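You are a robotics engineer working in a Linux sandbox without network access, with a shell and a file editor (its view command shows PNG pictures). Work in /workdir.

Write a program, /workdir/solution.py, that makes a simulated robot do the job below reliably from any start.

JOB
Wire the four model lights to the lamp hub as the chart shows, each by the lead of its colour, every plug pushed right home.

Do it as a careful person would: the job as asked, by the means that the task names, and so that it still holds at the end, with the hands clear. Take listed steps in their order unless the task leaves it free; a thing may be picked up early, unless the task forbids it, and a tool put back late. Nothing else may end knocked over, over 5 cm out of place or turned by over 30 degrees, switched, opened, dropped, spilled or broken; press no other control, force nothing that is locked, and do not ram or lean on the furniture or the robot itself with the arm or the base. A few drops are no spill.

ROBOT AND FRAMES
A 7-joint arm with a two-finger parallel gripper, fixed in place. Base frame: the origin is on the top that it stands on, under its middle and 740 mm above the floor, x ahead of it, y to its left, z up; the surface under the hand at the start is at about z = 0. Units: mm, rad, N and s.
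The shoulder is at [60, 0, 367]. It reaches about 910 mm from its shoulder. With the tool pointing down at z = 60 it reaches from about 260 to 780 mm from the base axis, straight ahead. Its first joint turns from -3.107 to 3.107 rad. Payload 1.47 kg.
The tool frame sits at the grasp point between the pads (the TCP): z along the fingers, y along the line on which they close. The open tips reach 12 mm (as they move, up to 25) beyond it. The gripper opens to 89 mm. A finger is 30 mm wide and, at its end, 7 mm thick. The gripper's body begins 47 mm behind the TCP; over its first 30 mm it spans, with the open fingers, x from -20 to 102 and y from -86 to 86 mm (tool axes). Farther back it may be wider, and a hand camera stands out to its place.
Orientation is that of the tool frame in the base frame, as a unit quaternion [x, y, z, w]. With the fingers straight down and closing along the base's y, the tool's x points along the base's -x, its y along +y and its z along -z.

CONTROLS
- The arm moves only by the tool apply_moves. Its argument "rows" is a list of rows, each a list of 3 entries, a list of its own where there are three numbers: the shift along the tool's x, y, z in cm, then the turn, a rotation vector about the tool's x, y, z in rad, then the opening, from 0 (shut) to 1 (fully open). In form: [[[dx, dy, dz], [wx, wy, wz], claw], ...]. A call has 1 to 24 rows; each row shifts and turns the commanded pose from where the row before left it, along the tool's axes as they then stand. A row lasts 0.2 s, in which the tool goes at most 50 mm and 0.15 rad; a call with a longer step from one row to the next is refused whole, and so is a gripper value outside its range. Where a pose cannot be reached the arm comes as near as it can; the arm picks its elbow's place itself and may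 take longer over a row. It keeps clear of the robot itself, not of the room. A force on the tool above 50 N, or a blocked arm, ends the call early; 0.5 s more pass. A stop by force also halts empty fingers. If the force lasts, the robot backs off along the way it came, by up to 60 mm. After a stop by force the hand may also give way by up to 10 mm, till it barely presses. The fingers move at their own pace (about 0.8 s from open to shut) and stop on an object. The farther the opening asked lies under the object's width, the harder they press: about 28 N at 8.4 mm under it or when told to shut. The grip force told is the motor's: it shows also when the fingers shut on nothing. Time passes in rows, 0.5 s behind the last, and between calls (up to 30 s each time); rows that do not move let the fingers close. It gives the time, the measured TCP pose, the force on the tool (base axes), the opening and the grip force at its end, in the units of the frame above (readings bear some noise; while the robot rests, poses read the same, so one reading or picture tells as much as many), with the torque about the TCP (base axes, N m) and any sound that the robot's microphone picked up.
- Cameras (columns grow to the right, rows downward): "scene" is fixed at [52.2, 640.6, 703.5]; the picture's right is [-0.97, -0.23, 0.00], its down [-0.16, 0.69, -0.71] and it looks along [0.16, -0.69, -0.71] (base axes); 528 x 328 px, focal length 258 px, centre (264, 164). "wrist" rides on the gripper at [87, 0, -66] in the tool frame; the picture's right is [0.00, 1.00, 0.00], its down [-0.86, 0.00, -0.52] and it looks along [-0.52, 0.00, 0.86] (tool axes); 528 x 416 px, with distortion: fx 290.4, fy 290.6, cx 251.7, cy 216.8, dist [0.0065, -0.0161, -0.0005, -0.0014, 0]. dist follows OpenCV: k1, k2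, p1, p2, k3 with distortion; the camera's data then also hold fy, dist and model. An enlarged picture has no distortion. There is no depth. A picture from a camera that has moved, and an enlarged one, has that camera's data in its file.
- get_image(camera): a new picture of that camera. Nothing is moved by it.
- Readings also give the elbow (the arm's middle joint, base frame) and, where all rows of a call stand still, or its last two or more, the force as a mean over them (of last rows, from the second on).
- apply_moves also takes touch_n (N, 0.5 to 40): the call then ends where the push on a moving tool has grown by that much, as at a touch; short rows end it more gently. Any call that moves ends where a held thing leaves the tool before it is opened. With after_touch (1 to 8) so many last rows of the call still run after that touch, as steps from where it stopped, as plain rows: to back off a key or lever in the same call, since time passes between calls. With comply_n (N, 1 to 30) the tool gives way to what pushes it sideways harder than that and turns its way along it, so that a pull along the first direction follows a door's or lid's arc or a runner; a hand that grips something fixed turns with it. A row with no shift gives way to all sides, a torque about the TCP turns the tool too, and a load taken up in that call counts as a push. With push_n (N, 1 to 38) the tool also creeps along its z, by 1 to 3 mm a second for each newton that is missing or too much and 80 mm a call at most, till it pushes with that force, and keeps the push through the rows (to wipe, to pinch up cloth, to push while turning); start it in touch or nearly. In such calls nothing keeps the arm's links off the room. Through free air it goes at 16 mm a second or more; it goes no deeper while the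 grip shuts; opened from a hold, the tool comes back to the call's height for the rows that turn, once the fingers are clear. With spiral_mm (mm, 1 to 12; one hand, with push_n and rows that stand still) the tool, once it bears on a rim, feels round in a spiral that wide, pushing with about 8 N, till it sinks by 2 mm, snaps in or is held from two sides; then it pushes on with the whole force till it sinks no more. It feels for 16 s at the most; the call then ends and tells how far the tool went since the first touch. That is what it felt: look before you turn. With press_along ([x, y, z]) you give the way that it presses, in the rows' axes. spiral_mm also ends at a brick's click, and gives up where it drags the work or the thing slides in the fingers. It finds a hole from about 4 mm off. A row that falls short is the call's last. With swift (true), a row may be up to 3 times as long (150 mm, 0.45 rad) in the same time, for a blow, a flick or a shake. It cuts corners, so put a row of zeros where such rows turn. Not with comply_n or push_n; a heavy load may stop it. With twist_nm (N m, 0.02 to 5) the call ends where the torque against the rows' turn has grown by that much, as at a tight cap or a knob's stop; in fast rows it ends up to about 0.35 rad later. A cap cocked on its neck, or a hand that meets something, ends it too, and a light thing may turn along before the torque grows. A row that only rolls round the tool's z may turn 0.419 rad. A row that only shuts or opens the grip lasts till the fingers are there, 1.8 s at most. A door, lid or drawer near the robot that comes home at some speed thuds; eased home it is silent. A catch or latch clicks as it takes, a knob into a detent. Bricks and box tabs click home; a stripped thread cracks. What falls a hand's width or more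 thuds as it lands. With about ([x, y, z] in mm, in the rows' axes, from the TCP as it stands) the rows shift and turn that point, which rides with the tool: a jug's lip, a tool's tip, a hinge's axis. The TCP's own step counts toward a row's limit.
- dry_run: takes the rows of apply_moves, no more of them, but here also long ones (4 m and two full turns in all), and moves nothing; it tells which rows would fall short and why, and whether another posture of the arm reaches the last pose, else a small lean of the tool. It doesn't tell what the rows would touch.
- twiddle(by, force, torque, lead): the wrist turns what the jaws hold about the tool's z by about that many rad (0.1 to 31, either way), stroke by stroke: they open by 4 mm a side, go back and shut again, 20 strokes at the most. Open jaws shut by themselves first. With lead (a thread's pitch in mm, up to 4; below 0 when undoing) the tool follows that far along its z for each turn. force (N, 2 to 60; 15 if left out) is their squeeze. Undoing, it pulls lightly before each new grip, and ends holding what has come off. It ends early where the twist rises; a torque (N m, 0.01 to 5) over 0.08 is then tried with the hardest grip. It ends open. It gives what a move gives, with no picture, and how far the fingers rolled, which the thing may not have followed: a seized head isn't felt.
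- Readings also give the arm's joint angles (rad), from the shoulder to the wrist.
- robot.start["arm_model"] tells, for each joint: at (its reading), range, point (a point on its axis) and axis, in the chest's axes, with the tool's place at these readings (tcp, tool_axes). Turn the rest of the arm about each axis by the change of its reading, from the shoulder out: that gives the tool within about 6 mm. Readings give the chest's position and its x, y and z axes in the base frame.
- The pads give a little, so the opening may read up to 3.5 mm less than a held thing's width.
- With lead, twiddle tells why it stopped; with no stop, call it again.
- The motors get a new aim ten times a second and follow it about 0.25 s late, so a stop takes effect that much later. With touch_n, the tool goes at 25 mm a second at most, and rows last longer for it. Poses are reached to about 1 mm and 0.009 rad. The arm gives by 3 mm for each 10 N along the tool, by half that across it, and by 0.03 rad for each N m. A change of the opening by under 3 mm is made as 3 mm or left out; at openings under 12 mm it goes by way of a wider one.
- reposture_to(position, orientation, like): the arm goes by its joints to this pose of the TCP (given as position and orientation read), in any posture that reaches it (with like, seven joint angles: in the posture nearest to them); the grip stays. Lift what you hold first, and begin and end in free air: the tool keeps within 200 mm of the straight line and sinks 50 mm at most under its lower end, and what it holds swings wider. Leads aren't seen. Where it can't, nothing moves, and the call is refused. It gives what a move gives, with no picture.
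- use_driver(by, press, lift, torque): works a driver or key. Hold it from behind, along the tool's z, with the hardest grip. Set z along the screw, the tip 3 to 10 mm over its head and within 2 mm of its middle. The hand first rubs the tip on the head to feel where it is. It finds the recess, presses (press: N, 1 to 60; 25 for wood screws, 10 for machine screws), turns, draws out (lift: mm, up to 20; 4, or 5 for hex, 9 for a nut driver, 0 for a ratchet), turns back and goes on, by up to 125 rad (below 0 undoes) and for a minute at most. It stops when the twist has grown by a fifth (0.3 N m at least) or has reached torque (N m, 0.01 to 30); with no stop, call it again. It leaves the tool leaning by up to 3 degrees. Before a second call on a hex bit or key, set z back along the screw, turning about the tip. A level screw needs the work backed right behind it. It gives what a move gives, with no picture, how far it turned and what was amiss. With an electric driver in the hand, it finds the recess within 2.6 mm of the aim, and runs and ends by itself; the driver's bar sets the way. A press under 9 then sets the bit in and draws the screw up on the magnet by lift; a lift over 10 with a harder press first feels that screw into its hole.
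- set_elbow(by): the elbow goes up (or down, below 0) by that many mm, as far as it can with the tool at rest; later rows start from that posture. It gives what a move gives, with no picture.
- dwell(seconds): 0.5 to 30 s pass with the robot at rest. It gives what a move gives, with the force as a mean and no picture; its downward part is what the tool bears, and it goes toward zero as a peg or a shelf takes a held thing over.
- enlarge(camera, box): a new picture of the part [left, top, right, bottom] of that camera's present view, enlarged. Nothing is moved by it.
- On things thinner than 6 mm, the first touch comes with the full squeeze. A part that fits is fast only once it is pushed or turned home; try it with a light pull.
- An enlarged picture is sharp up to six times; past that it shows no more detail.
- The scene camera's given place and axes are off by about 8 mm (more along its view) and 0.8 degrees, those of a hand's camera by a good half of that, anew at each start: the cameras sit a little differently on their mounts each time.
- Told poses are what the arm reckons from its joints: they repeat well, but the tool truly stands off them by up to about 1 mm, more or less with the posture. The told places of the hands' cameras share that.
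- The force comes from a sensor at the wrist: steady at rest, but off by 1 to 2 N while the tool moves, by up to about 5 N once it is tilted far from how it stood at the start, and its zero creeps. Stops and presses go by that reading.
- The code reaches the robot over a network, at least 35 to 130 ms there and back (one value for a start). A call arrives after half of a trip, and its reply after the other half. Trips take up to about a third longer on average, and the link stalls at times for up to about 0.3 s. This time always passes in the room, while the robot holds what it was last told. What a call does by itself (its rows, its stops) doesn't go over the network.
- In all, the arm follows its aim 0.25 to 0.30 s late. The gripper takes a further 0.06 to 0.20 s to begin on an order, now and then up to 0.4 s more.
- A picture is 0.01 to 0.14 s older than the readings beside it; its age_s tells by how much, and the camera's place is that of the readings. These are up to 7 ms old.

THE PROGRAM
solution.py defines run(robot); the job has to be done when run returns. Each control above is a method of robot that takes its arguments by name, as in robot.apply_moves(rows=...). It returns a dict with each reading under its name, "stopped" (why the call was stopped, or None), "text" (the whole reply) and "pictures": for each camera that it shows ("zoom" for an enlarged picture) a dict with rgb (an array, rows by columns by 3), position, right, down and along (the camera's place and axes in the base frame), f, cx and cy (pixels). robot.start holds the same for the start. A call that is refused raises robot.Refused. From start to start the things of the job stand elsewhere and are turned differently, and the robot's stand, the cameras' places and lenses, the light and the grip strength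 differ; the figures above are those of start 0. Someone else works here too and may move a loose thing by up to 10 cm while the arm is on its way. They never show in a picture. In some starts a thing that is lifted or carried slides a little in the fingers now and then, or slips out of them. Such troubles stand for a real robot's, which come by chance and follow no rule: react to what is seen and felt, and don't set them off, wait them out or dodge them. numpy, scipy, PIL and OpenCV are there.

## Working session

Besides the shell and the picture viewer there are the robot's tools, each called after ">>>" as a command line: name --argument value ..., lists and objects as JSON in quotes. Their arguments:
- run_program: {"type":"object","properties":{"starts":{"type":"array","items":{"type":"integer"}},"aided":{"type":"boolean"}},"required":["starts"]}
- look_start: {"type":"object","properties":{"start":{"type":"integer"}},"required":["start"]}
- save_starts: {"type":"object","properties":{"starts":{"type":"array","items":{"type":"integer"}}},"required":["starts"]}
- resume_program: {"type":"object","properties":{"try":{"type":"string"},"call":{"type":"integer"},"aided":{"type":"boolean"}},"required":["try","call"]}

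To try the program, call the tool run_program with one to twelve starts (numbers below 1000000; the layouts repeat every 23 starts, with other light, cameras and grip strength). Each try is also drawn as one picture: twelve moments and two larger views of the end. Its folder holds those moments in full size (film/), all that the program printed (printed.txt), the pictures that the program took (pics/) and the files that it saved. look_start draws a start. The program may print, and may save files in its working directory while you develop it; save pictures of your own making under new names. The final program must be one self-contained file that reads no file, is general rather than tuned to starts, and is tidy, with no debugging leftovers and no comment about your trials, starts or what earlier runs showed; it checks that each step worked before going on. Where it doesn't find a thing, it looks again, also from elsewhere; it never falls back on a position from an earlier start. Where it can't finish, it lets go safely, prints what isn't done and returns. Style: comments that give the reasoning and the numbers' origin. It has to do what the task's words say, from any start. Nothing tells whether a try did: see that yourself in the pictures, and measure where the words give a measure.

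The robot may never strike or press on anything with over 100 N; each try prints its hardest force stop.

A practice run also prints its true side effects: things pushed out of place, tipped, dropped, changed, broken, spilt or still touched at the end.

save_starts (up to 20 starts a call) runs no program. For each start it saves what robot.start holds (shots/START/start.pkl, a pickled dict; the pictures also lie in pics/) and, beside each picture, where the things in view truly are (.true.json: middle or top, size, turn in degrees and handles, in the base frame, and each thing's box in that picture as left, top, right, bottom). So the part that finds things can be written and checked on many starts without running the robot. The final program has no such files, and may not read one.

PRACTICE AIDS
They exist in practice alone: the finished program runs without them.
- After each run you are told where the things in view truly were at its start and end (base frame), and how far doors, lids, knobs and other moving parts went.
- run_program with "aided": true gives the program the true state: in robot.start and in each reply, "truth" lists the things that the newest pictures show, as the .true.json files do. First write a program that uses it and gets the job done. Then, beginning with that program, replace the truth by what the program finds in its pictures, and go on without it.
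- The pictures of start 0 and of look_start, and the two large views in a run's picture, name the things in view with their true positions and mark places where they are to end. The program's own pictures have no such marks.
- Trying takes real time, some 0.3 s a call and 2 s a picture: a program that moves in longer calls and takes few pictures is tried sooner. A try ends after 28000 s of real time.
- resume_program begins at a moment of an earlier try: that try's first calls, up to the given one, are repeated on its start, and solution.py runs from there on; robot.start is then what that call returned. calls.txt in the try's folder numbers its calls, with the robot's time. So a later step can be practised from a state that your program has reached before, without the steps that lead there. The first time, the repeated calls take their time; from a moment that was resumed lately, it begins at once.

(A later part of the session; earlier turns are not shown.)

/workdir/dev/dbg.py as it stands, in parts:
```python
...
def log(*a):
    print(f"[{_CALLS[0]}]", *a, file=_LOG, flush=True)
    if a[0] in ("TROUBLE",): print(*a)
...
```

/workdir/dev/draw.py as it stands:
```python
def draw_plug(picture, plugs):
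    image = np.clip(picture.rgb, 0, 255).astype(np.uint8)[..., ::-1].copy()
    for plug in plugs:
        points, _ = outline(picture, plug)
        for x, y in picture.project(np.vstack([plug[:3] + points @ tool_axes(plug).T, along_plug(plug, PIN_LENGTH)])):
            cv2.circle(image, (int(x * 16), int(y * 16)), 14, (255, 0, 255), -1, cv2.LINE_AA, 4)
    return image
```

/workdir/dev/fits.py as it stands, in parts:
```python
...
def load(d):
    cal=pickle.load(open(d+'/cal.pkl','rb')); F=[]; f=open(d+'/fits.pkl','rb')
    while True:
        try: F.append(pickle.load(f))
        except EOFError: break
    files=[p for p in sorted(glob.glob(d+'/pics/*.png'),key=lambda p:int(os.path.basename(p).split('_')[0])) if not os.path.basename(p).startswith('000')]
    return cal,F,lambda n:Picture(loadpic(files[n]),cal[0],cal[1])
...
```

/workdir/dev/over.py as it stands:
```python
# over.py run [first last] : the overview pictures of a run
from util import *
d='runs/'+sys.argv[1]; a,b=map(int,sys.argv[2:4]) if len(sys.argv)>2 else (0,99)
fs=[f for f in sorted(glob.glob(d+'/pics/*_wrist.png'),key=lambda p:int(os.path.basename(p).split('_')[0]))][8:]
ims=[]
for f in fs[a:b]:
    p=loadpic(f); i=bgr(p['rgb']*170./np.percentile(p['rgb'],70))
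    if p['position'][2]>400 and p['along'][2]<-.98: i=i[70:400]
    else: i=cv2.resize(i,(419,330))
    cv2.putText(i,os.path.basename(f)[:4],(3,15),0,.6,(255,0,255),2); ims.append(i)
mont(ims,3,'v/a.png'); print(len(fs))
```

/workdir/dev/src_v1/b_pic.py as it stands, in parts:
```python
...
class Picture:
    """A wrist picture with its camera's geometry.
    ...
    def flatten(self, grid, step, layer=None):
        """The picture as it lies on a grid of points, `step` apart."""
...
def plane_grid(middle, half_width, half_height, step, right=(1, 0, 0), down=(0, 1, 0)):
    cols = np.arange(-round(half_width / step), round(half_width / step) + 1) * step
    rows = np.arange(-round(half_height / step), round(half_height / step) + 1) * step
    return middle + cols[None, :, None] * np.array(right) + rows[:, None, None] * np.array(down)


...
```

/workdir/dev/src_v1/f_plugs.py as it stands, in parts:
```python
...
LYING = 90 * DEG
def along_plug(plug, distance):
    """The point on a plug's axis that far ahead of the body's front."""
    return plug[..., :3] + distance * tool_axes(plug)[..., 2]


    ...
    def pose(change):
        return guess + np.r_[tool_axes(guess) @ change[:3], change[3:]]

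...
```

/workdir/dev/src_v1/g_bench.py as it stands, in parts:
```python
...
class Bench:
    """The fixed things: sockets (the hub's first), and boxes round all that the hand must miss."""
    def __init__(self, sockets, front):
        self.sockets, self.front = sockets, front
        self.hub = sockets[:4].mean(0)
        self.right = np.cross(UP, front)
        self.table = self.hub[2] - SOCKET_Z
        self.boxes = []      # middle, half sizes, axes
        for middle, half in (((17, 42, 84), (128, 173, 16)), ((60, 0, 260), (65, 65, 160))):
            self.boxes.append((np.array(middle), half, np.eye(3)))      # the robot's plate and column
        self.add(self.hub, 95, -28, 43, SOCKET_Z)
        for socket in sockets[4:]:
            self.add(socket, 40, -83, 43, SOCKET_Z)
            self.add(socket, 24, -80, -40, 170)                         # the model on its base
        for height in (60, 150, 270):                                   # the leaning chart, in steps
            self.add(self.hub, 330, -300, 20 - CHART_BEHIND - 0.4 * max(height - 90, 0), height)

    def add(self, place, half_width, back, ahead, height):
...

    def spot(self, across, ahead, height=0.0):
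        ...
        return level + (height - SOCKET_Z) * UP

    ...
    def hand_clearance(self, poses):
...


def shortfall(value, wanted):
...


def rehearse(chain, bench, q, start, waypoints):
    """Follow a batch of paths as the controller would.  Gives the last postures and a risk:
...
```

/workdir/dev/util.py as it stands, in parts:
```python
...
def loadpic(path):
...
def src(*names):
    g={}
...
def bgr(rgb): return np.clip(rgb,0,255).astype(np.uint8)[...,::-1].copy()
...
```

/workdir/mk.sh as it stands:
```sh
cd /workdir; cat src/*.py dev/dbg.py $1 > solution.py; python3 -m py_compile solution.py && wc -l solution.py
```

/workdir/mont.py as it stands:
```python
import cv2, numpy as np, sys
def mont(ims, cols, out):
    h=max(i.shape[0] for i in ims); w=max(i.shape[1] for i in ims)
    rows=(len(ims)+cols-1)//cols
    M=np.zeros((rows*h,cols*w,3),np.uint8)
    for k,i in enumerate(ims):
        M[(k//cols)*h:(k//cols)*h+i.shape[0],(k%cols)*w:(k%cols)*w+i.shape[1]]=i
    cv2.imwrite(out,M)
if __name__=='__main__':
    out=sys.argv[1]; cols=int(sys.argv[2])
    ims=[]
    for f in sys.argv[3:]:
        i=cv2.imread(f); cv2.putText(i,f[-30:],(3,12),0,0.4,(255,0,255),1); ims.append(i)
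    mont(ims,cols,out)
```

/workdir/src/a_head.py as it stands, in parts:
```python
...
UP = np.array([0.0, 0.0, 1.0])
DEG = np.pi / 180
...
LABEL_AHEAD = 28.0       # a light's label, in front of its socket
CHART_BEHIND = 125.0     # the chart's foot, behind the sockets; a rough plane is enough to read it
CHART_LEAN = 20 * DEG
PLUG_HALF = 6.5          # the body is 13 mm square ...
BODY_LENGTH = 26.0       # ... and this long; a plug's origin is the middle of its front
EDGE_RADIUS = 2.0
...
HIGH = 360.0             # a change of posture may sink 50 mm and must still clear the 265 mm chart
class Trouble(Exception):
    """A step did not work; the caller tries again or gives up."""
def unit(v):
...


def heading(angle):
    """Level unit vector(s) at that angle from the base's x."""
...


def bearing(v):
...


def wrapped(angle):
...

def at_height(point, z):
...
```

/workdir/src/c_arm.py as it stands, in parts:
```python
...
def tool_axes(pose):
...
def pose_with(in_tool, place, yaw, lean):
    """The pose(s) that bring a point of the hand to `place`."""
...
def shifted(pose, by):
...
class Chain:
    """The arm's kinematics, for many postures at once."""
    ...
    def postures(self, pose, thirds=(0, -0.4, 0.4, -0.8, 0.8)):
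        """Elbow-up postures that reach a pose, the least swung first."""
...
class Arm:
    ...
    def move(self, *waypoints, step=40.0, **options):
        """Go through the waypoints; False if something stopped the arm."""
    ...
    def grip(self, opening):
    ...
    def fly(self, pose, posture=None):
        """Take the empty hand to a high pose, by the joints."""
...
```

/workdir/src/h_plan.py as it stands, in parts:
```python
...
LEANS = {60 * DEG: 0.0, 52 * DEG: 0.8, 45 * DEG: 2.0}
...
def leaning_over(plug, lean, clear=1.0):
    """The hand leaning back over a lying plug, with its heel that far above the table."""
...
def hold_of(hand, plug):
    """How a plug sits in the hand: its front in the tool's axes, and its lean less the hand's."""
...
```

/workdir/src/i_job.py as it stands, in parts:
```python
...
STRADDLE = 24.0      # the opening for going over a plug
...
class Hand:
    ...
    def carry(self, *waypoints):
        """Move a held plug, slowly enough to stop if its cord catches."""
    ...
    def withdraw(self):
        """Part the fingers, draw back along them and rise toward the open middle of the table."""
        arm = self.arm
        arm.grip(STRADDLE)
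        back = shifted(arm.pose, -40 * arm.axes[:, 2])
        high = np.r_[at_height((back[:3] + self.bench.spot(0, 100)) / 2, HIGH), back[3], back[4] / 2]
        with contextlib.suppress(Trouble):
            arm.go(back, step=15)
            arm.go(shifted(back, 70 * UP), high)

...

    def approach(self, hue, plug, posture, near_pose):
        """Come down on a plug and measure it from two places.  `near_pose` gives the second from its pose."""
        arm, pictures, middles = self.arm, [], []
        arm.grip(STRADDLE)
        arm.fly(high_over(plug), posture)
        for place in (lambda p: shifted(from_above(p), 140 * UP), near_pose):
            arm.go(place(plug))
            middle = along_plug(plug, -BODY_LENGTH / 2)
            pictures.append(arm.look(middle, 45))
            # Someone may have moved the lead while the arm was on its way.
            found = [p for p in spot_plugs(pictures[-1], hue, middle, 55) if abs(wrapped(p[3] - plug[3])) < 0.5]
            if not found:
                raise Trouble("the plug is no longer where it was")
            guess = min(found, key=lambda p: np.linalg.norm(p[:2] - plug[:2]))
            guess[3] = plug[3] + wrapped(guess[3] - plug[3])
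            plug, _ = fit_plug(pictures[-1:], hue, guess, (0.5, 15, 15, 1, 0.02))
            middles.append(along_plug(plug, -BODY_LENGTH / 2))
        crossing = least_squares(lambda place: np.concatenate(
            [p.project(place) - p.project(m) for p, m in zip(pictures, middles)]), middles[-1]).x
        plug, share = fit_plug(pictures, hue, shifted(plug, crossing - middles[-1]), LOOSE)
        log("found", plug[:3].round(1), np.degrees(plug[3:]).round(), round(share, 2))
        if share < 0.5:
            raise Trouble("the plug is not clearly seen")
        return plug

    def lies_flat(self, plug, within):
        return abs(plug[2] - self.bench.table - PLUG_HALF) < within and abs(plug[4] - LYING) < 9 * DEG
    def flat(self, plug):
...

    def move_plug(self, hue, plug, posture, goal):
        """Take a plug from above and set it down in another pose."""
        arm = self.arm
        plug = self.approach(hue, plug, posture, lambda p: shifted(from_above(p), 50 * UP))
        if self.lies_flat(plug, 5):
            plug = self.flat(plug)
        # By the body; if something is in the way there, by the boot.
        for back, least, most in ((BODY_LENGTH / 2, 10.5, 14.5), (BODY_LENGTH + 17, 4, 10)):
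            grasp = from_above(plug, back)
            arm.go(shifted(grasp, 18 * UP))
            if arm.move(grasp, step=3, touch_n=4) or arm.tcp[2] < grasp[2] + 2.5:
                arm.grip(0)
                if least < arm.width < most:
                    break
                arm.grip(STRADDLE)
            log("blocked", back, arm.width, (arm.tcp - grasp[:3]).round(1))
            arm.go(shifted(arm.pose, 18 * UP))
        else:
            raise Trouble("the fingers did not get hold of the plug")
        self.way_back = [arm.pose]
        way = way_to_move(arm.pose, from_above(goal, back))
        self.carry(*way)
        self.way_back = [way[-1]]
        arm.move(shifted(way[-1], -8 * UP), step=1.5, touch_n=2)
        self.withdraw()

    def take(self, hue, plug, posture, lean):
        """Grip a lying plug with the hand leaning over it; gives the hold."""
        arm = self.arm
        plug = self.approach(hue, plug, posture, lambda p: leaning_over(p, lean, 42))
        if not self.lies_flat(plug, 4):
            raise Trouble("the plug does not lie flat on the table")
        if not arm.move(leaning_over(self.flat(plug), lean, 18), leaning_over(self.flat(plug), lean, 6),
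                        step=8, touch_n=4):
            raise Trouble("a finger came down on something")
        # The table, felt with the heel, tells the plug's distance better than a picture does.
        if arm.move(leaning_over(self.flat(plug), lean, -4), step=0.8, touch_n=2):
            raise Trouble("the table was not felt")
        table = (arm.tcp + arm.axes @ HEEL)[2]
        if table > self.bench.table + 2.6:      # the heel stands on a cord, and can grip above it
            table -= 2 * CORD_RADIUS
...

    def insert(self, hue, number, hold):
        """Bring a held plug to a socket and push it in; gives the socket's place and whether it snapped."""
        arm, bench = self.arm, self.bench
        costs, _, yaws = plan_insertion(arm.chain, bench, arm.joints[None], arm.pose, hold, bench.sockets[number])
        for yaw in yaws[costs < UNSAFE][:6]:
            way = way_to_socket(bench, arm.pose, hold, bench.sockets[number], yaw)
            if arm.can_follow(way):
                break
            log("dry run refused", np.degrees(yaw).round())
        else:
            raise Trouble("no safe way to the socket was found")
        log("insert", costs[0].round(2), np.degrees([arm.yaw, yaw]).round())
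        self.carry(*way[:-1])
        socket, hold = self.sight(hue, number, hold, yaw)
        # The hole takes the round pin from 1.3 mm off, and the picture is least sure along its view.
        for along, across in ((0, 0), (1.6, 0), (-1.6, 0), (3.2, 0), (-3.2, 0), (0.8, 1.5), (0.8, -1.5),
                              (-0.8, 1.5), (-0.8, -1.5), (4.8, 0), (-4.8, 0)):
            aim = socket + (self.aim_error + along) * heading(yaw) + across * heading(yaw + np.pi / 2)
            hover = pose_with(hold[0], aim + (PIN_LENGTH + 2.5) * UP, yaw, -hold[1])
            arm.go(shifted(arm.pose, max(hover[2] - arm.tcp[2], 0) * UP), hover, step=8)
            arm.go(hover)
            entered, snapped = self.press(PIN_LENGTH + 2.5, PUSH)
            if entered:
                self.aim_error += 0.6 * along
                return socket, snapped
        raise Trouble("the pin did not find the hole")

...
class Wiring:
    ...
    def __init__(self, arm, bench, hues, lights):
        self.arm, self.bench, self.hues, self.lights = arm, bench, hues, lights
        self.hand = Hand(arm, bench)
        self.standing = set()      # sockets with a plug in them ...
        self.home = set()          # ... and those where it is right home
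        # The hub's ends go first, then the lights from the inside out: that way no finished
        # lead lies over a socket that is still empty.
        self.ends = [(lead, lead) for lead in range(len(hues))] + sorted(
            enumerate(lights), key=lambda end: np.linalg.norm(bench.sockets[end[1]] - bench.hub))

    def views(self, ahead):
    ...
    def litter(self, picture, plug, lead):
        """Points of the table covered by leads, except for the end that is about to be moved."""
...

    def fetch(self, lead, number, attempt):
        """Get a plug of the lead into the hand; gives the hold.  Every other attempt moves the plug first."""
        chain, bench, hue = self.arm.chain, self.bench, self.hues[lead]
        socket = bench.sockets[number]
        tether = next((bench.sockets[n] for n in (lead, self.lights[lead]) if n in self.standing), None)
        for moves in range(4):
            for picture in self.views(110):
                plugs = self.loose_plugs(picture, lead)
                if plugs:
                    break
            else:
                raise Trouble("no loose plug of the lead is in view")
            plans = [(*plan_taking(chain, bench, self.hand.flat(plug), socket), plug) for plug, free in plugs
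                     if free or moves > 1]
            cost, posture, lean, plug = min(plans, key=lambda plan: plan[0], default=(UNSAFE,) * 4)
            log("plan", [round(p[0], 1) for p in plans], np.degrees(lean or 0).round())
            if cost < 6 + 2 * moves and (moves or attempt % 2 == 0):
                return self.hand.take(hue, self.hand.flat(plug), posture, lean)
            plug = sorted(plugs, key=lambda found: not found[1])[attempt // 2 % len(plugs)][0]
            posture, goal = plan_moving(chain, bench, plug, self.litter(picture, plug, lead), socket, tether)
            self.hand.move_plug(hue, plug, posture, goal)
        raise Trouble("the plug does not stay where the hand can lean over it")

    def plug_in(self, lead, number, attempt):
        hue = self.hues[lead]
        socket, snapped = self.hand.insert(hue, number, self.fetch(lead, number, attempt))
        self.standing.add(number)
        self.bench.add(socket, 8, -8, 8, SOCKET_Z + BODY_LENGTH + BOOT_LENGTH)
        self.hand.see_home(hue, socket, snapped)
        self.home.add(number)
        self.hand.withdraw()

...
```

View /workdir/v/a.png

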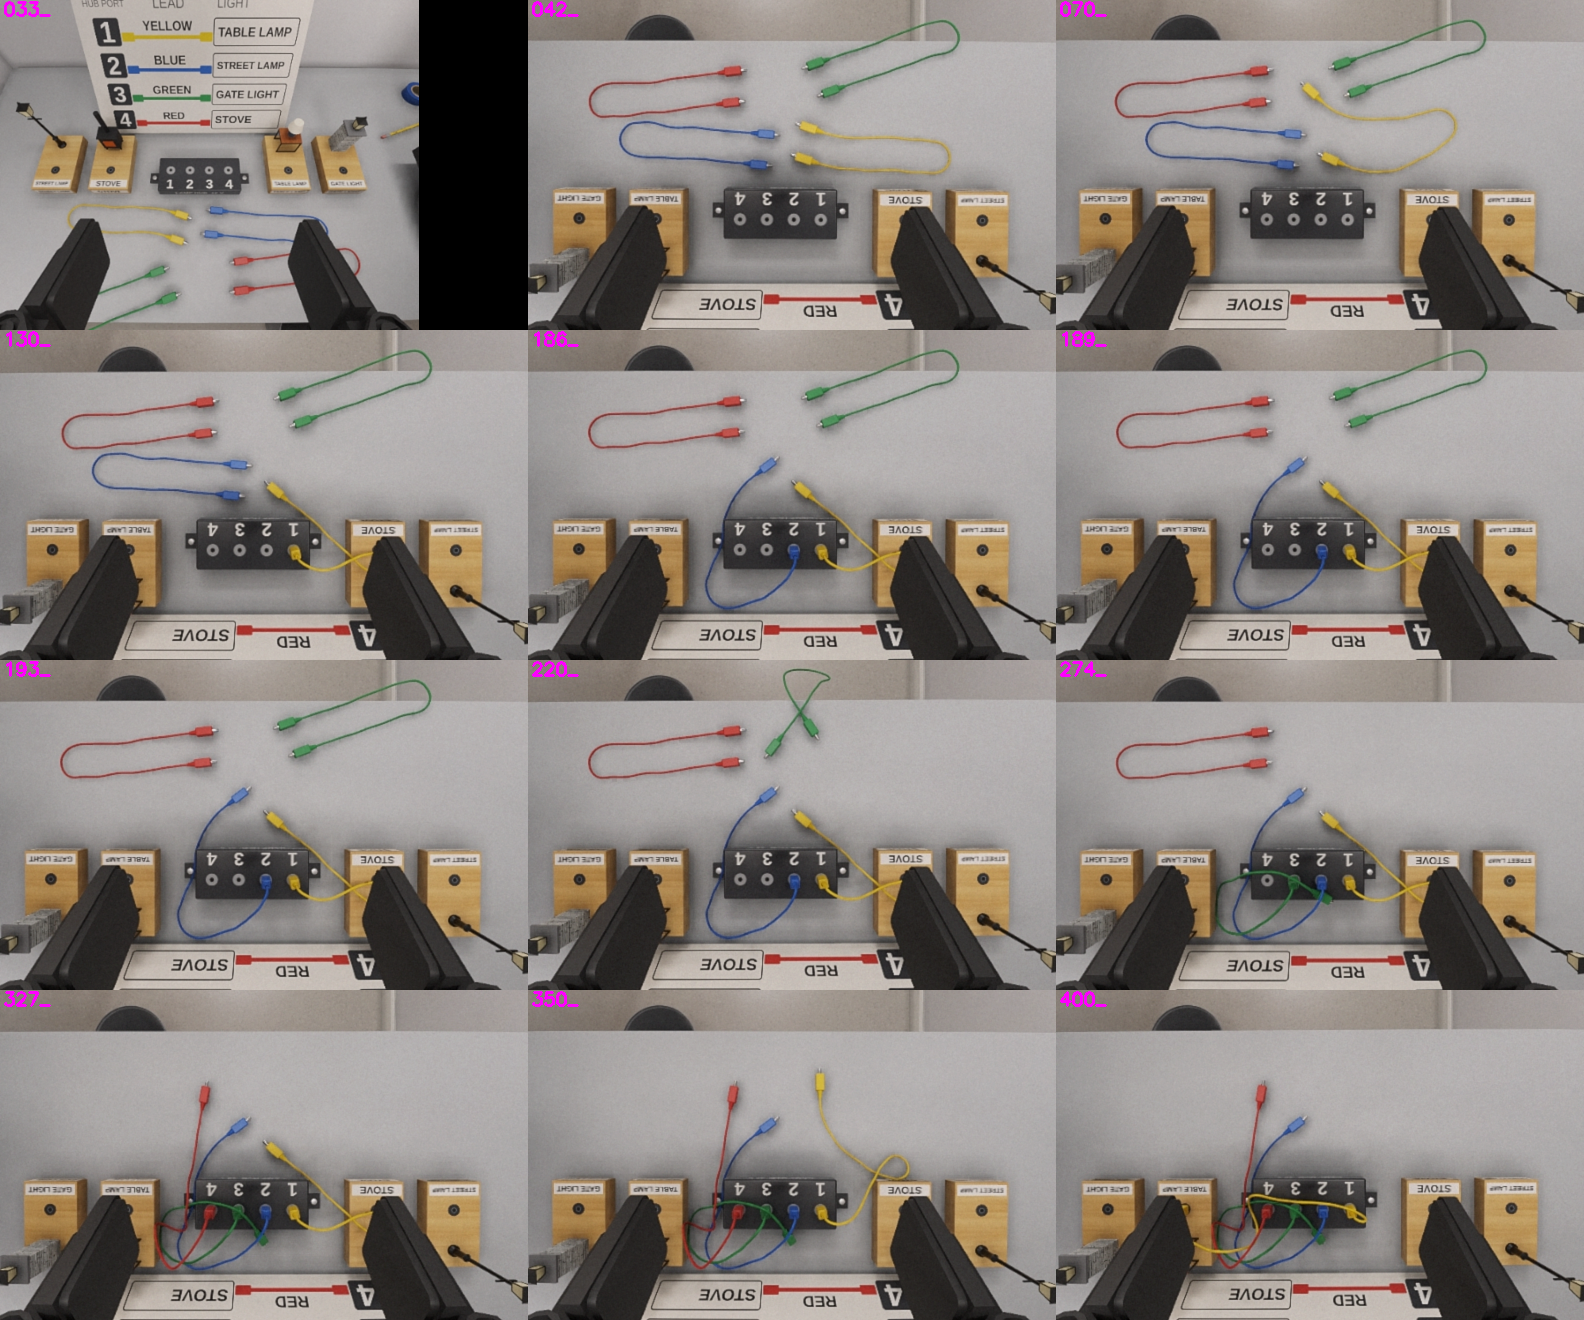

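```bash
cd /workdir && python3 dev/over.py 020_start3 1 13
```

```text
51
```

View /workdir/v/a.png

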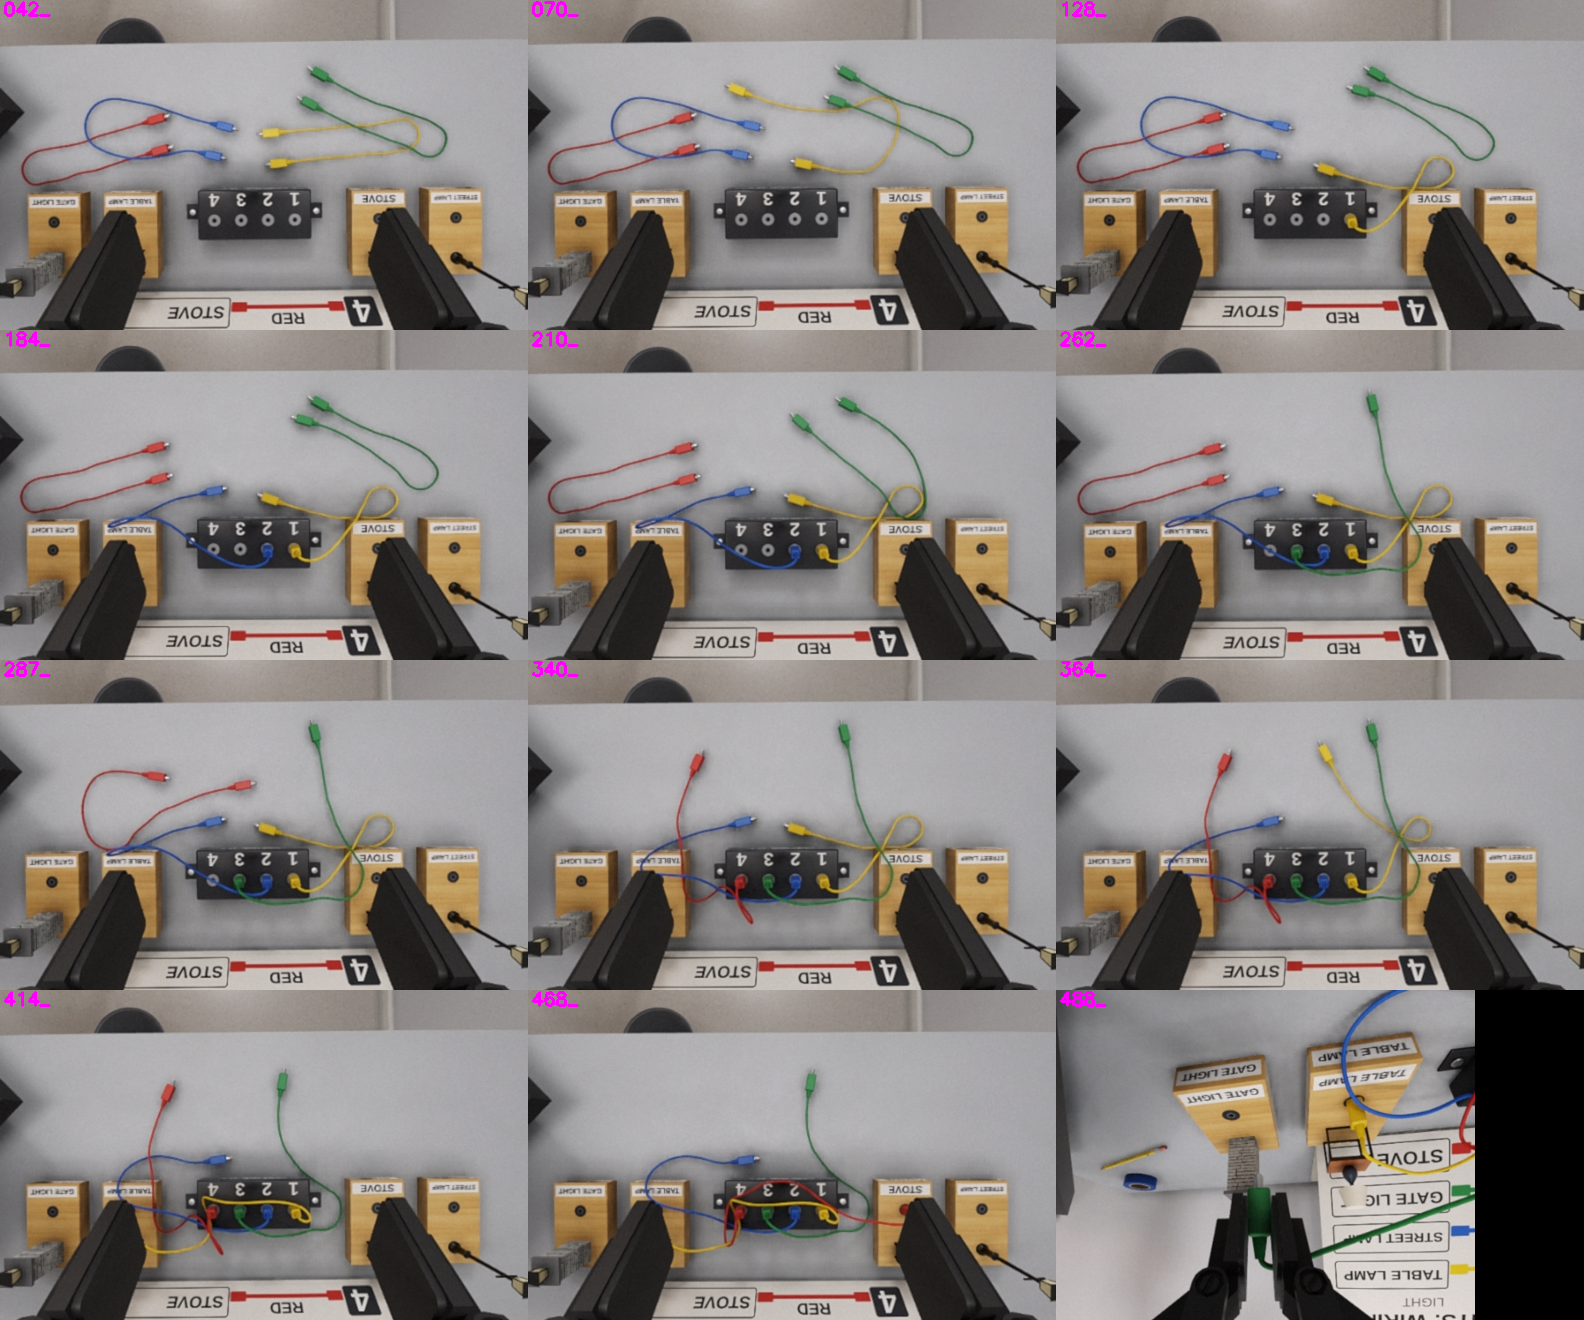

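```bash
cd /workdir && cat > dev/t15.py <<'EOF'
from util import *
import pickle
globals().update(src('abcdefg'))
for d in sorted(glob.glob('shots/*'),key=lambda d:int(d[6:])):
    T=[t for f in glob.glob(d+'/pics/*.true.json') for t in (lambda j:j if isinstance(j,list) else j.get('things',j))(json.load(open(f))) if 'chart' in str(t)]
    print(d,{k:v for k,v in T[0].items() if k not in('box','name')} if T else None)
    if d.endswith('/5'): break
for d in ('020_start2','020_start3','016_start4'):
    cal=pickle.load(open(f'runs/{d}/cal.pkl','rb')); b=Bench(cal[2],cal[3])
    fs=sorted(glob.glob(f'runs/{d}/pics/*_wrist.png'))
    ims=[]
    for f in (fs[2],fs[8],fs[9]):
        p=Picture(loadpic(f),cal[0],cal[1]); ims.append(bgr(p.flatten(plane_grid(b.spot(0,-100,0),400,100,1,b.right,b.front),1)))
    mont(ims,1,f'v/{d}.png')
mont([cv2.imread(f'v/{d}.png') for d in ('020_start2','020_start3')],2,'v/a.png')
EOF
python3 dev/t15.py
```

```text
shots/0 {'centre': [401.0, -367.0, 133.0], 'size': [420.0, 193.0, 265.0], 'yaw': -180.0, 'tilt': 0, 'foot_top_z': [0.0, 265.0]}
shots/1 None
shots/2 None
shots/3 {'centre': [621.0, 171.0, 133.0], 'size': [420.0, 193.0, 265.0], 'yaw': -135.0, 'tilt': 0, 'foot_top_z': [0.0, 265.0]}
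shots/4 None
shots/5 None
```

```bash
cd /workdir && python3 - <<'EOF'
def sub(path, old, new):
    s=open(path).read(); assert s.count(old)==1,(path,old,s.count(old)); open(path,'w').write(s.replace(old,new))
sub('src/g_bench.py','''        for height in (60, 150, 270):                                   # the leaning chart, in steps
            self.add(self.hub, 330, -300, 20 - CHART_BEHIND - 0.4 * max(height - 90, 0), height)
''','''        slope = np.cos(CHART_LEAN) * UP - np.sin(CHART_LEAN) * front
        face = np.cross(self.right, slope)
        face *= np.sign(face @ front)
        self.boxes.append((self.spot(0, -CHART_BEHIND) + 140 * slope - 100 * face, (300, 145, 100),
                           np.column_stack([self.right, slope, face])))
''')
sub('src/a_head.py','''CHART_BEHIND = 125.0     # the chart's foot, behind the sockets; a rough plane is enough to read it''','''CHART_BEHIND = 105.0     # the chart's foot lies at least this far behind the sockets''')
sub('src/g_bench.py','''        face = np.cross(self.right, slope)
        face *= np.sign(face @ front)
''','''        face = np.cross(self.right, slope)
''')
EOF
cat > dev/t16.py <<'EOF'
from util import *
import pickle,time
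G=src('abcdefgh'); G['log']=print; globals().update(G)
ch=Chain(pickle.load(open('shots/0/start.pkl','rb')))
def bench(x,y,f):
    front=heading(f*DEG); right=np.cross(UP,front)
    return Bench(np.array([[x,y,28]+right*a for a in (-60,-20,20,60,-300,-185,185,300)]),front)
yaws=np.arange(-180,180,10)
for L in ((460,-155,90),(460,-55,90),(560,-155,90),(472,319,135)):
    b=bench(*L); print(L,b.boxes[-1][2][:,2]@b.front)
    for n in (0,3,2,1):
      out=[]
      for lean in LEANS:
        plug=np.array([0,0,6.5,0,LYING]); point,l=hold_of(leaning_over(plug,lean),plug)
        s=b.sockets[n]; Q=[];Y=[]
        for y in yaws:
            q=ch.postures(pose_with(point,b.spot(0,120,123),bearing(b.front)+y*DEG,0),(0,-.4,.4)); Q+=list(q); Y+=[y]*len(q)
        Y=np.array(Y); y=bearing(b.front)+Y*DEG
        q,risk=rehearse(ch,b,np.array(Q),pose_with(point,b.spot(0,120,123),y,0),[pose_with(point,s+95*UP+60*b.front,y,-l),pose_with(point,s+95*UP,y,-l),pose_with(point,s,y,-l)])
        out.append(''.join((str(int(10*risk[Y==k].min())) if (Y==k).any() and risk[Y==k].min()<1 else '.')+('|' if k%90==80 else '') for k in yaws))
      print(n,*out); b.add(s,8,-8,8,65)
EOF
python3 dev/t16.py
```

```text
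(460, -155, 90) 0.9396926207859084
0 .........|.20000000|00000271.|.83110...| .........|.50000000|000138...|...628...| .........|.42000000|000127...|...52....|
3 ....00001|510000000|000027...|.........| ....80007|.70000000|00127....|.........| .....0007|.72000000|001269...|.........|
2 ....11000|000000000|15.......|.........| ....80000|000000000|049......|.........| .....25..|100122000|039......|.........|
1 .........|7.......5|15.......|.........| .........|9......94|049......|.........| .........|.......93|039......|.........|
(460, -55, 90) 0.9396926207859084
0 .........|.20000000|00000026.|5..521...| .........|.50000000|0000127..|....98...| .........|.42000000|0000026..|....8....|
3 ....00001|510000000|0000012..|.........| ....81007|.70000000|000114...|.........| .....0007|.72000000|0000137..|.........|
2 ....21100|000000000|15.......|.........| ....81000|000000000|049......|.........| .....25..|100122000|039......|.........|
1 .........|7.......5|15.......|.........| .........|9......94|049......|.........| .........|.......93|039......|.........|
(560, -155, 90) 0.9396926207859084
0 .........|.31000000|000000012|720000...| .........|...810000|00000104.|..2118...| .........|.....0000|00000103.|..611....|
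3 ....00001|510000000|0000155..|.........| ....80007|.70000000|00014....|.........| .....0007|.72000000|00012....|.........|
2 ....00000|000000000|15.......|.........| ....80000|000000000|049......|.........| .....25..|100122000|039......|.........|
1 .........|7.......5|15.......|.........| .........|.......94|049......|.........| .........|.......93|039......|.........|
(472, 319, 135) 0.9396926207859084
0 .........|..6200000|000000000|162000...| .........|.....1000|000000105|..8218...| .........|......000|00000002.|..751....|
3 ....00001|510000000|00000144.|.........| ....80007|.70000000|000013...|.........| .....0007|.72000000|000012...|.........|
2 ....00000|000000000|15.......|.........| ....80000|000000000|049......|.........| .....25..|210122000|039......|.........|
1 .........|7.......5|15.......|.........| .........|.......94|049......|.........| .........|.......93|039......|.........|
```

```bash
cd /workdir && cat > src/h_plan.py <<'EOF'
# --------------------------------------------------------------------------
# Routes.  The ways take one pose or a batch of them.  A `tether` is the
# socket that holds the lead's other end, or None while that end is loose.
# --------------------------------------------------------------------------

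# The hand's leans over a lying plug, with their costs.  More lean puts more of the pads on the
# plug; at 67 degrees the hand's body meets the table, and under 45 the camera meets it at the socket.
LEANS = {60 * DEG: 0.0, 52 * DEG: 0.8, 45 * DEG: 2.0}
TIP_MIDDLE = np.array([0.0, 0, 25])      # the end of the nearly shut fingers, in the tool's axes
HEEL = np.array([-15.0, 0, 25])          # its corner that is lowest over a lying plug
TOE = np.array([15.0, 0, 25])            # its corner that is lowest at the socket
TOE_CLEAR = 4.0                          # above the socket, when the plug is home
CARRY = 95.0                             # of a plug's front above the sockets: clear of seated plugs
ARC = 280.0                              # from its tether, a plug lifts all of a 440 mm cord, with slack to spare
UNSAFE = 100.0                           # the cost of a route that touches something or is out of reach


def from_above(plug, flip=0.0, back=BODY_LENGTH / 2):
    """The upright hand across a plug, that far behind its front; `flip` is 0 or a half turn.
    The tips end 2 mm below the plug's axis, which keeps them above any cord that lies beside it."""
    return pose_with(TIP_MIDDLE - [0, 0, 2], along_plug(plug, -back), plug[..., 3] + flip, 0)


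def leaning_over(plug, lean, clear=1.0):
    """The hand leaning back over a lying plug, with its heel that far above the table."""
    back = TOE_CLEAR + (TOE - HEEL)[0] * np.cos(lean)
    return pose_with(HEEL, along_plug(plug, -back) + (clear - PLUG_HALF) * UP, plug[..., 3], lean)


def high_over(pose):
    return np.array([*pose[:2], HIGH, pose[3], 0])


def hold_of(hand, plug):
    """How a plug sits in the hand: its front in the tool's axes, and its lean less the hand's."""
    return tool_axes(hand).T @ (plug[:3] - hand[:3]), plug[4] - hand[4]


def well_held(hold):
    """Whether a plug so held lies between the pads and can go home before the fingers meet the socket."""
    point, lean = hold
    toe, heel = (np.array([TOE, HEEL]) - point) @ tool_axes([0, 0, 0, 0, -lean])[2]
    return toe > 1.5 and heel < BODY_LENGTH + 2 and 20 * DEG < lean < 50 * DEG


def way_to_move(bench, grasp, down):
    """From one place to another on the table; coming down forward lays the cord straight behind."""
    lift = (60 if bench.ahead(grasp) > 60 else 140) * UP      # the second clears the seated plugs' cords
    return [shifted(grasp, lift), shifted(down, lift - 30 * heading(down[..., 3])), shifted(down, 20 * UP)]


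def way_to_socket(bench, hand, hold, socket, tether, yaw):
    """From leaning over a plug to holding it upright in a socket.  A first end stays low, so that
    the other is only dragged; a second end goes in an arc that lifts the cord over the seated plugs."""
    def aloft(place):
        rise = 0 if tether is None else ARC ** 2 - np.sum((place - tether)[:2] ** 2)
        return at_height(place, socket[2] + np.sqrt(max(rise, CARRY ** 2)))

    point, lean = hold
    start = hand[:3] + tool_axes(hand) @ point
    before = socket + 60 * unit(bench.front + unit(at_height(bench.hub - socket + 200 * bench.front, 0)))
    midway = (start + before) / 2 if tether is None else (tether + socket) / 2 + 50 * bench.front
    return [shifted(hand, 40 * UP), pose_with(point, aloft(start), hand[3], 10 * DEG),
            pose_with(point, aloft(midway), yaw, 0), pose_with(point, aloft(before), yaw, -lean),
            pose_with(point, socket + CARRY * UP, yaw, -lean), pose_with(point, socket, yaw, -lean)]


def risk_cost(risk):
    return 4 * risk + UNSAFE * (risk > 1)


def turns(starts, ends):
    """All ways of turning from each start to each end, short of 250 degrees: which start, which end, how far."""
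    short = wrapped(ends - np.reshape(starts, (-1, 1)))
    turn = np.stack([short, short - 2 * np.pi * np.sign(short)], -1)
    rows, cols, _ = np.nonzero(np.abs(turn) < 250 * DEG)
    return rows, cols, turn[np.abs(turn) < 250 * DEG]


def plan_insertion(chain, bench, q, hand, hold, socket, tether):
    """The ways on to a socket from some postures at one pose, the best first: cost, which posture, last yaw."""
    point, lean = hold
    yaws = bearing(bench.front) + np.arange(-90, 91, 10) * DEG
    room = bench.hand_clearance(pose_with(point, socket, yaws, -lean))
    rows, _, turn = turns(np.full(len(q), hand[3]), yaws[room > min(6, room.max() - 4)])
    yaw = hand[3] + turn
    _, risk = rehearse(chain, bench, q[rows], hand, way_to_socket(bench, hand, hold, socket, tether, yaw))
    # Turning twists the lead, which may throw its loose end about.  Leaning to the front keeps
    # the fingers out of the way of the neighbouring ports' cords.
    cost = risk_cost(risk) + 0.3 * turn ** 2 + 0.6 * wrapped(yaw - bearing(bench.front)) ** 2
    order = np.argsort(cost)
    return cost[order], rows[order], yaw[order]


def plan_taking(chain, bench, plug, socket, tether):
    """The best way to take a lying plug for a socket: cost, the posture high over it, and the lean."""
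    best, top = (UNSAFE, None, None), high_over(from_above(plug))
    postures = chain.postures(top)
    for lean, extra in LEANS.items():
        if len(postures) and extra < best[0]:
            grasp = leaning_over(plug, lean)
            q, risk = rehearse(chain, bench, postures, top,
                               [shifted(from_above(plug), 140 * UP), shifted(grasp, 40 * UP), grasp])
            if risk.min() <= 1:
                cost, rows, _ = plan_insertion(chain, bench, q, grasp, hold_of(grasp, plug), socket, tether)
                cost += extra + (risk_cost(risk) + 0.3 * np.abs(postures[:, 2]))[rows]
                if cost.min() < best[0]:
                    best = (cost.min(), postures[rows[cost.argmin()]], lean)
    return best


def open_places(bench, litter, plug, tether):
    """Poses in front of the row in which a plug could be set down, with their costs: a few for each yaw.
    `litter` holds the points of the table where something lies."""
    across, ahead, yaw = (a.ravel() for a in np.meshgrid(
        np.arange(-260, 261, 20), np.arange(85, 206, 15), bearing(bench.front) + np.arange(18) * 20 * DEG))
    places = np.column_stack([bench.spot(across, ahead, PLUG_HALF), yaw, np.full(len(yaw), LYING)])
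    tree = cKDTree(litter[:, :2])
    gap = np.min([tree.query(along_plug(places, d)[:, :2])[0] for d in (5, -15, -35)], 0)
    cost = 6 * shortfall(gap, 36) + np.linalg.norm(places[:, :3] - plug[:3], axis=1) / 300
    cost += 4 * shortfall(bench.hand_clearance(leaning_over(places, 52 * DEG)), 25)
    if tether is None:      # the lead's loop, 200 mm behind the plug, should stay on the table
        cost += np.maximum(bench.ahead(along_plug(places, -200)) - TABLE_AHEAD, 0) / 20
    else:      # the cord springs back unless it runs straight on into the plug, about 190 mm out
        away = places[:, :3] - tether
        cost += 2 * wrapped(bearing(away) - yaw) ** 2 + ((np.linalg.norm(away, axis=1) - 190) / 40) ** 2
    chosen = []
    for value in np.unique(yaw):
        left = np.flatnonzero(yaw == value)
        for _ in range(4):
            chosen.append(left[cost[left].argmin()])
            left = left[np.linalg.norm(places[left, :2] - places[chosen[-1], :2], axis=1) > 55]
    return places[chosen], cost[chosen]


def plan_moving(chain, bench, plug, litter, socket, tether):
    """For a plug that lies badly: the posture high over it, the hand's flip, and a better pose for it."""
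    places, costs = open_places(bench, litter, plug, tether)
    moves = []
    for flip in (0, np.pi):
        grasp = from_above(plug, flip)
        postures = chain.postures(high_over(grasp))
        if len(postures):
            low, risk = rehearse(chain, bench, postures, high_over(grasp), [grasp])
            rows, cols, turn = turns(np.full(len(postures), plug[3]), places[:, 3])
            goals = np.column_stack([places[cols, :3], plug[3] + turn, places[cols, 4]])
            _, more = rehearse(chain, bench, low[rows], grasp, way_to_move(bench, grasp, from_above(goals, flip)))
            cost = (costs[cols] + 0.25 * turn ** 2 + risk_cost(np.maximum(risk[rows], more))
                    + 0.3 * np.abs(postures[rows, 2]))
            moves += zip(cost, cols, postures[rows], [flip] * len(rows), goals)
    best, tried = (UNSAFE, None), set()
    for cost, place, posture, flip, goal in sorted(moves, key=lambda move: move[0]):
        if place not in tried and cost < best[0] - 1:
            tried.add(place)
            # Even a pose from which the plug cannot be taken yet is worth having, out in the open.
            cost += min(plan_taking(chain, bench, goal, socket, tether)[0], 15)
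            if cost < best[0]:
                best = (cost, (posture, flip, goal))
    if best[1] is None:
        raise Trouble("no safe way to move a plug was found")
    log("moving", round(best[0], 2), len(tried), best[1][1], best[1][2][:2].round(), np.degrees([plug[3], best[1][2][3]]).round())
    return best[1]


EOF
python3 - <<'EOF'
def sub(path, old, new):
    s=open(path).read(); assert s.count(old)==1,(path,old,s.count(old)); open(path,'w').write(s.replace(old,new))
J='src/i_job.py'
sub('src/a_head.py','CHART_LEAN = 20 * DEG\n','CHART_LEAN = 20 * DEG\nTABLE_AHEAD = 270.0      # the table\'s edge, in front of the sockets\n')
sub(J,'''    def approach(self, hue, plug, posture, near_pose):
        """Come down on a plug and measure it from two places.  `near_pose` gives the second from its pose."""
        arm, pictures, middles = self.arm, [], []
        arm.grip(STRADDLE)
        arm.fly(high_over(plug), posture)
        for place in (lambda p: shifted(from_above(p), 140 * UP), near_pose):
''','''    def approach(self, hue, plug, posture, flip, near_pose):
        """Come down on a plug and measure it from two places; `near_pose` gives the second from its pose.
        Gives the plug and the share of its outline that was seen."""
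        arm, pictures, middles = self.arm, [], []
        arm.grip(STRADDLE)
        arm.fly(high_over(from_above(plug, flip)), posture)
        for place in (lambda p: shifted(from_above(p, flip), 140 * UP), near_pose):
''')
sub(J,'''        if share < 0.5:
            raise Trouble("the plug is not clearly seen")
        return plug

    def lies''','''        return plug, share

    def lies''')
sub(J,'''    def move_plug(self, hue, plug, posture, goal):
        """Take a plug from above and set it down in another pose."""
        arm = self.arm
        plug = self.approach(hue, plug, posture, lambda p: shifted(from_above(p), 50 * UP))
''','''    def move_plug(self, hue, plug, posture, flip, goal):
        """Take a plug from above and set it down in another pose."""
        arm = self.arm
        plug, share = self.approach(hue, plug, posture, flip, lambda p: shifted(from_above(p, flip), 60 * UP))
        if share < 0.25 or not -5 < plug[2] < 80:
            raise Trouble("the plug is not clearly seen")
''')
sub(J,"grasp = from_above(plug, back)","grasp = from_above(plug, flip, back)")
sub(J,'''        way = way_to_move(arm.pose, from_above(goal, back))
        self.carry(*way)
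        self.way_back = [way[-1]]
        arm.move(shifted(way[-1], -8 * UP), step=1.5, touch_n=2)
''','''        down = from_above(goal, flip, back)
        self.carry(*way_to_move(self.bench, arm.pose, down))
        self.way_back = [down]
        arm.move(shifted(down, -3 * UP), step=2, touch_n=2)
''')
sub(J,'''        plug = self.approach(hue, plug, posture, lambda p: leaning_over(p, lean, 42))
        if not self.lies_flat(plug, 4):
            raise Trouble("the plug does not lie flat on the table")
''','''        plug, share = self.approach(hue, plug, posture, 0, lambda p: leaning_over(p, lean, 41))
        if share < 0.5 or not self.lies_flat(plug, 4.5):
            raise Trouble("the plug is not seen to lie flat on the table")
''')
sub(J,"    def insert(self, hue, number, hold):","    def insert(self, hue, number, tether, hold):")
sub(J,'''        costs, _, yaws = plan_insertion(arm.chain, bench, arm.joints[None], arm.pose, hold, bench.sockets[number])
''','''        socket = bench.sockets[number]
        costs, _, yaws = plan_insertion(arm.chain, bench, arm.joints[None], arm.pose, hold, socket, tether)
''')
sub(J,"hold, bench.sockets[number], yaw)","hold, socket, tether, yaw)")
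sub(J,'''        # The hub's ends go first, then the lights from the inside out: that way no finished
        # lead lies over a socket that is still empty.
        self.ends = [(lead, lead) for lead in range(len(hues))] + sorted(
            enumerate(lights), key=lambda end: np.linalg.norm(bench.sockets[end[1]] - bench.hub))
''','''        # One lead is finished before the next is begun, so that the loose one lies on top of the others;
        # the inner lights go first, so that no finished lead lies over a light's empty socket.
        leads = np.argsort(np.linalg.norm(bench.sockets[lights] - bench.hub, axis=1))
        self.ends = [(lead, number) for lead in leads for number in (lead, lights[lead])]
''')
sub(J,'''    def fetch(self, lead, number, attempt):''','''    def fetch(self, lead, socket, tether, attempt):''')
sub(J,'''        socket = bench.sockets[number]
        tether = next((bench.sockets[n] for n in (lead, self.lights[lead]) if n in self.standing), None)
''','')
sub(J,"self.hand.flat(plug), socket), plug)","self.hand.flat(plug), socket, tether), plug)")
sub(J,'''            posture, goal = plan_moving(chain, bench, plug, self.litter(picture, plug, lead), socket, tether)
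            self.hand.move_plug(hue, plug, posture, goal)
''','''            litter = self.litter(picture, plug, lead)
            self.hand.move_plug(hue, plug, *plan_moving(chain, bench, plug, litter, socket, tether))
''')
sub(J,'''        hue = self.hues[lead]
        socket, snapped = self.hand.insert(hue, number, self.fetch(lead, number, attempt))
''','''        hue, sockets = self.hues[lead], self.bench.sockets
        tether = next((sockets[n] for n in (lead, self.lights[lead]) if n in self.standing), None)
        socket, snapped = self.hand.insert(hue, number, tether, self.fetch(lead, sockets[number], tether, attempt))
''')
sub(J,"[round(p[0], 1) for p in plans], np.degrees(lean or 0).round())","np.array([p[0] for p in plans]).round(1), round(lean / DEG) if cost < UNSAFE else None)")
sub(J,'''        back = shifted(arm.pose, -40 * arm.axes[:, 2])
''','''        back = shifted(arm.pose, -30 * arm.axes[:, 2] + 10 * UP)
''')
EOF
sh mk.sh && python3 -c "import solution" && cat > dev/lg.sh <<'EOF'
# lg.sh run [pattern-to-drop]
for d in runs/$1*; do echo "#### $d"; grep -v "check\|${2:-zzzz}" $d/log.txt | sed -E 's/\.0\b//g; s/([0-9])\. /\1 /g; s/([0-9])\.\]/\1]/g; s/  */ /g; s/\[ /[/g' | awk '{ if ($2=="press") { printf "%s press n=%d", $1, NF-2; for(i=(NF>6?NF-3:3);i<=NF;i++) printf " %s",$i; print "" } else print }' | cut -c1-130 | head -${3:-120}; done
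EOF
```

```text
1412 solution.py
```

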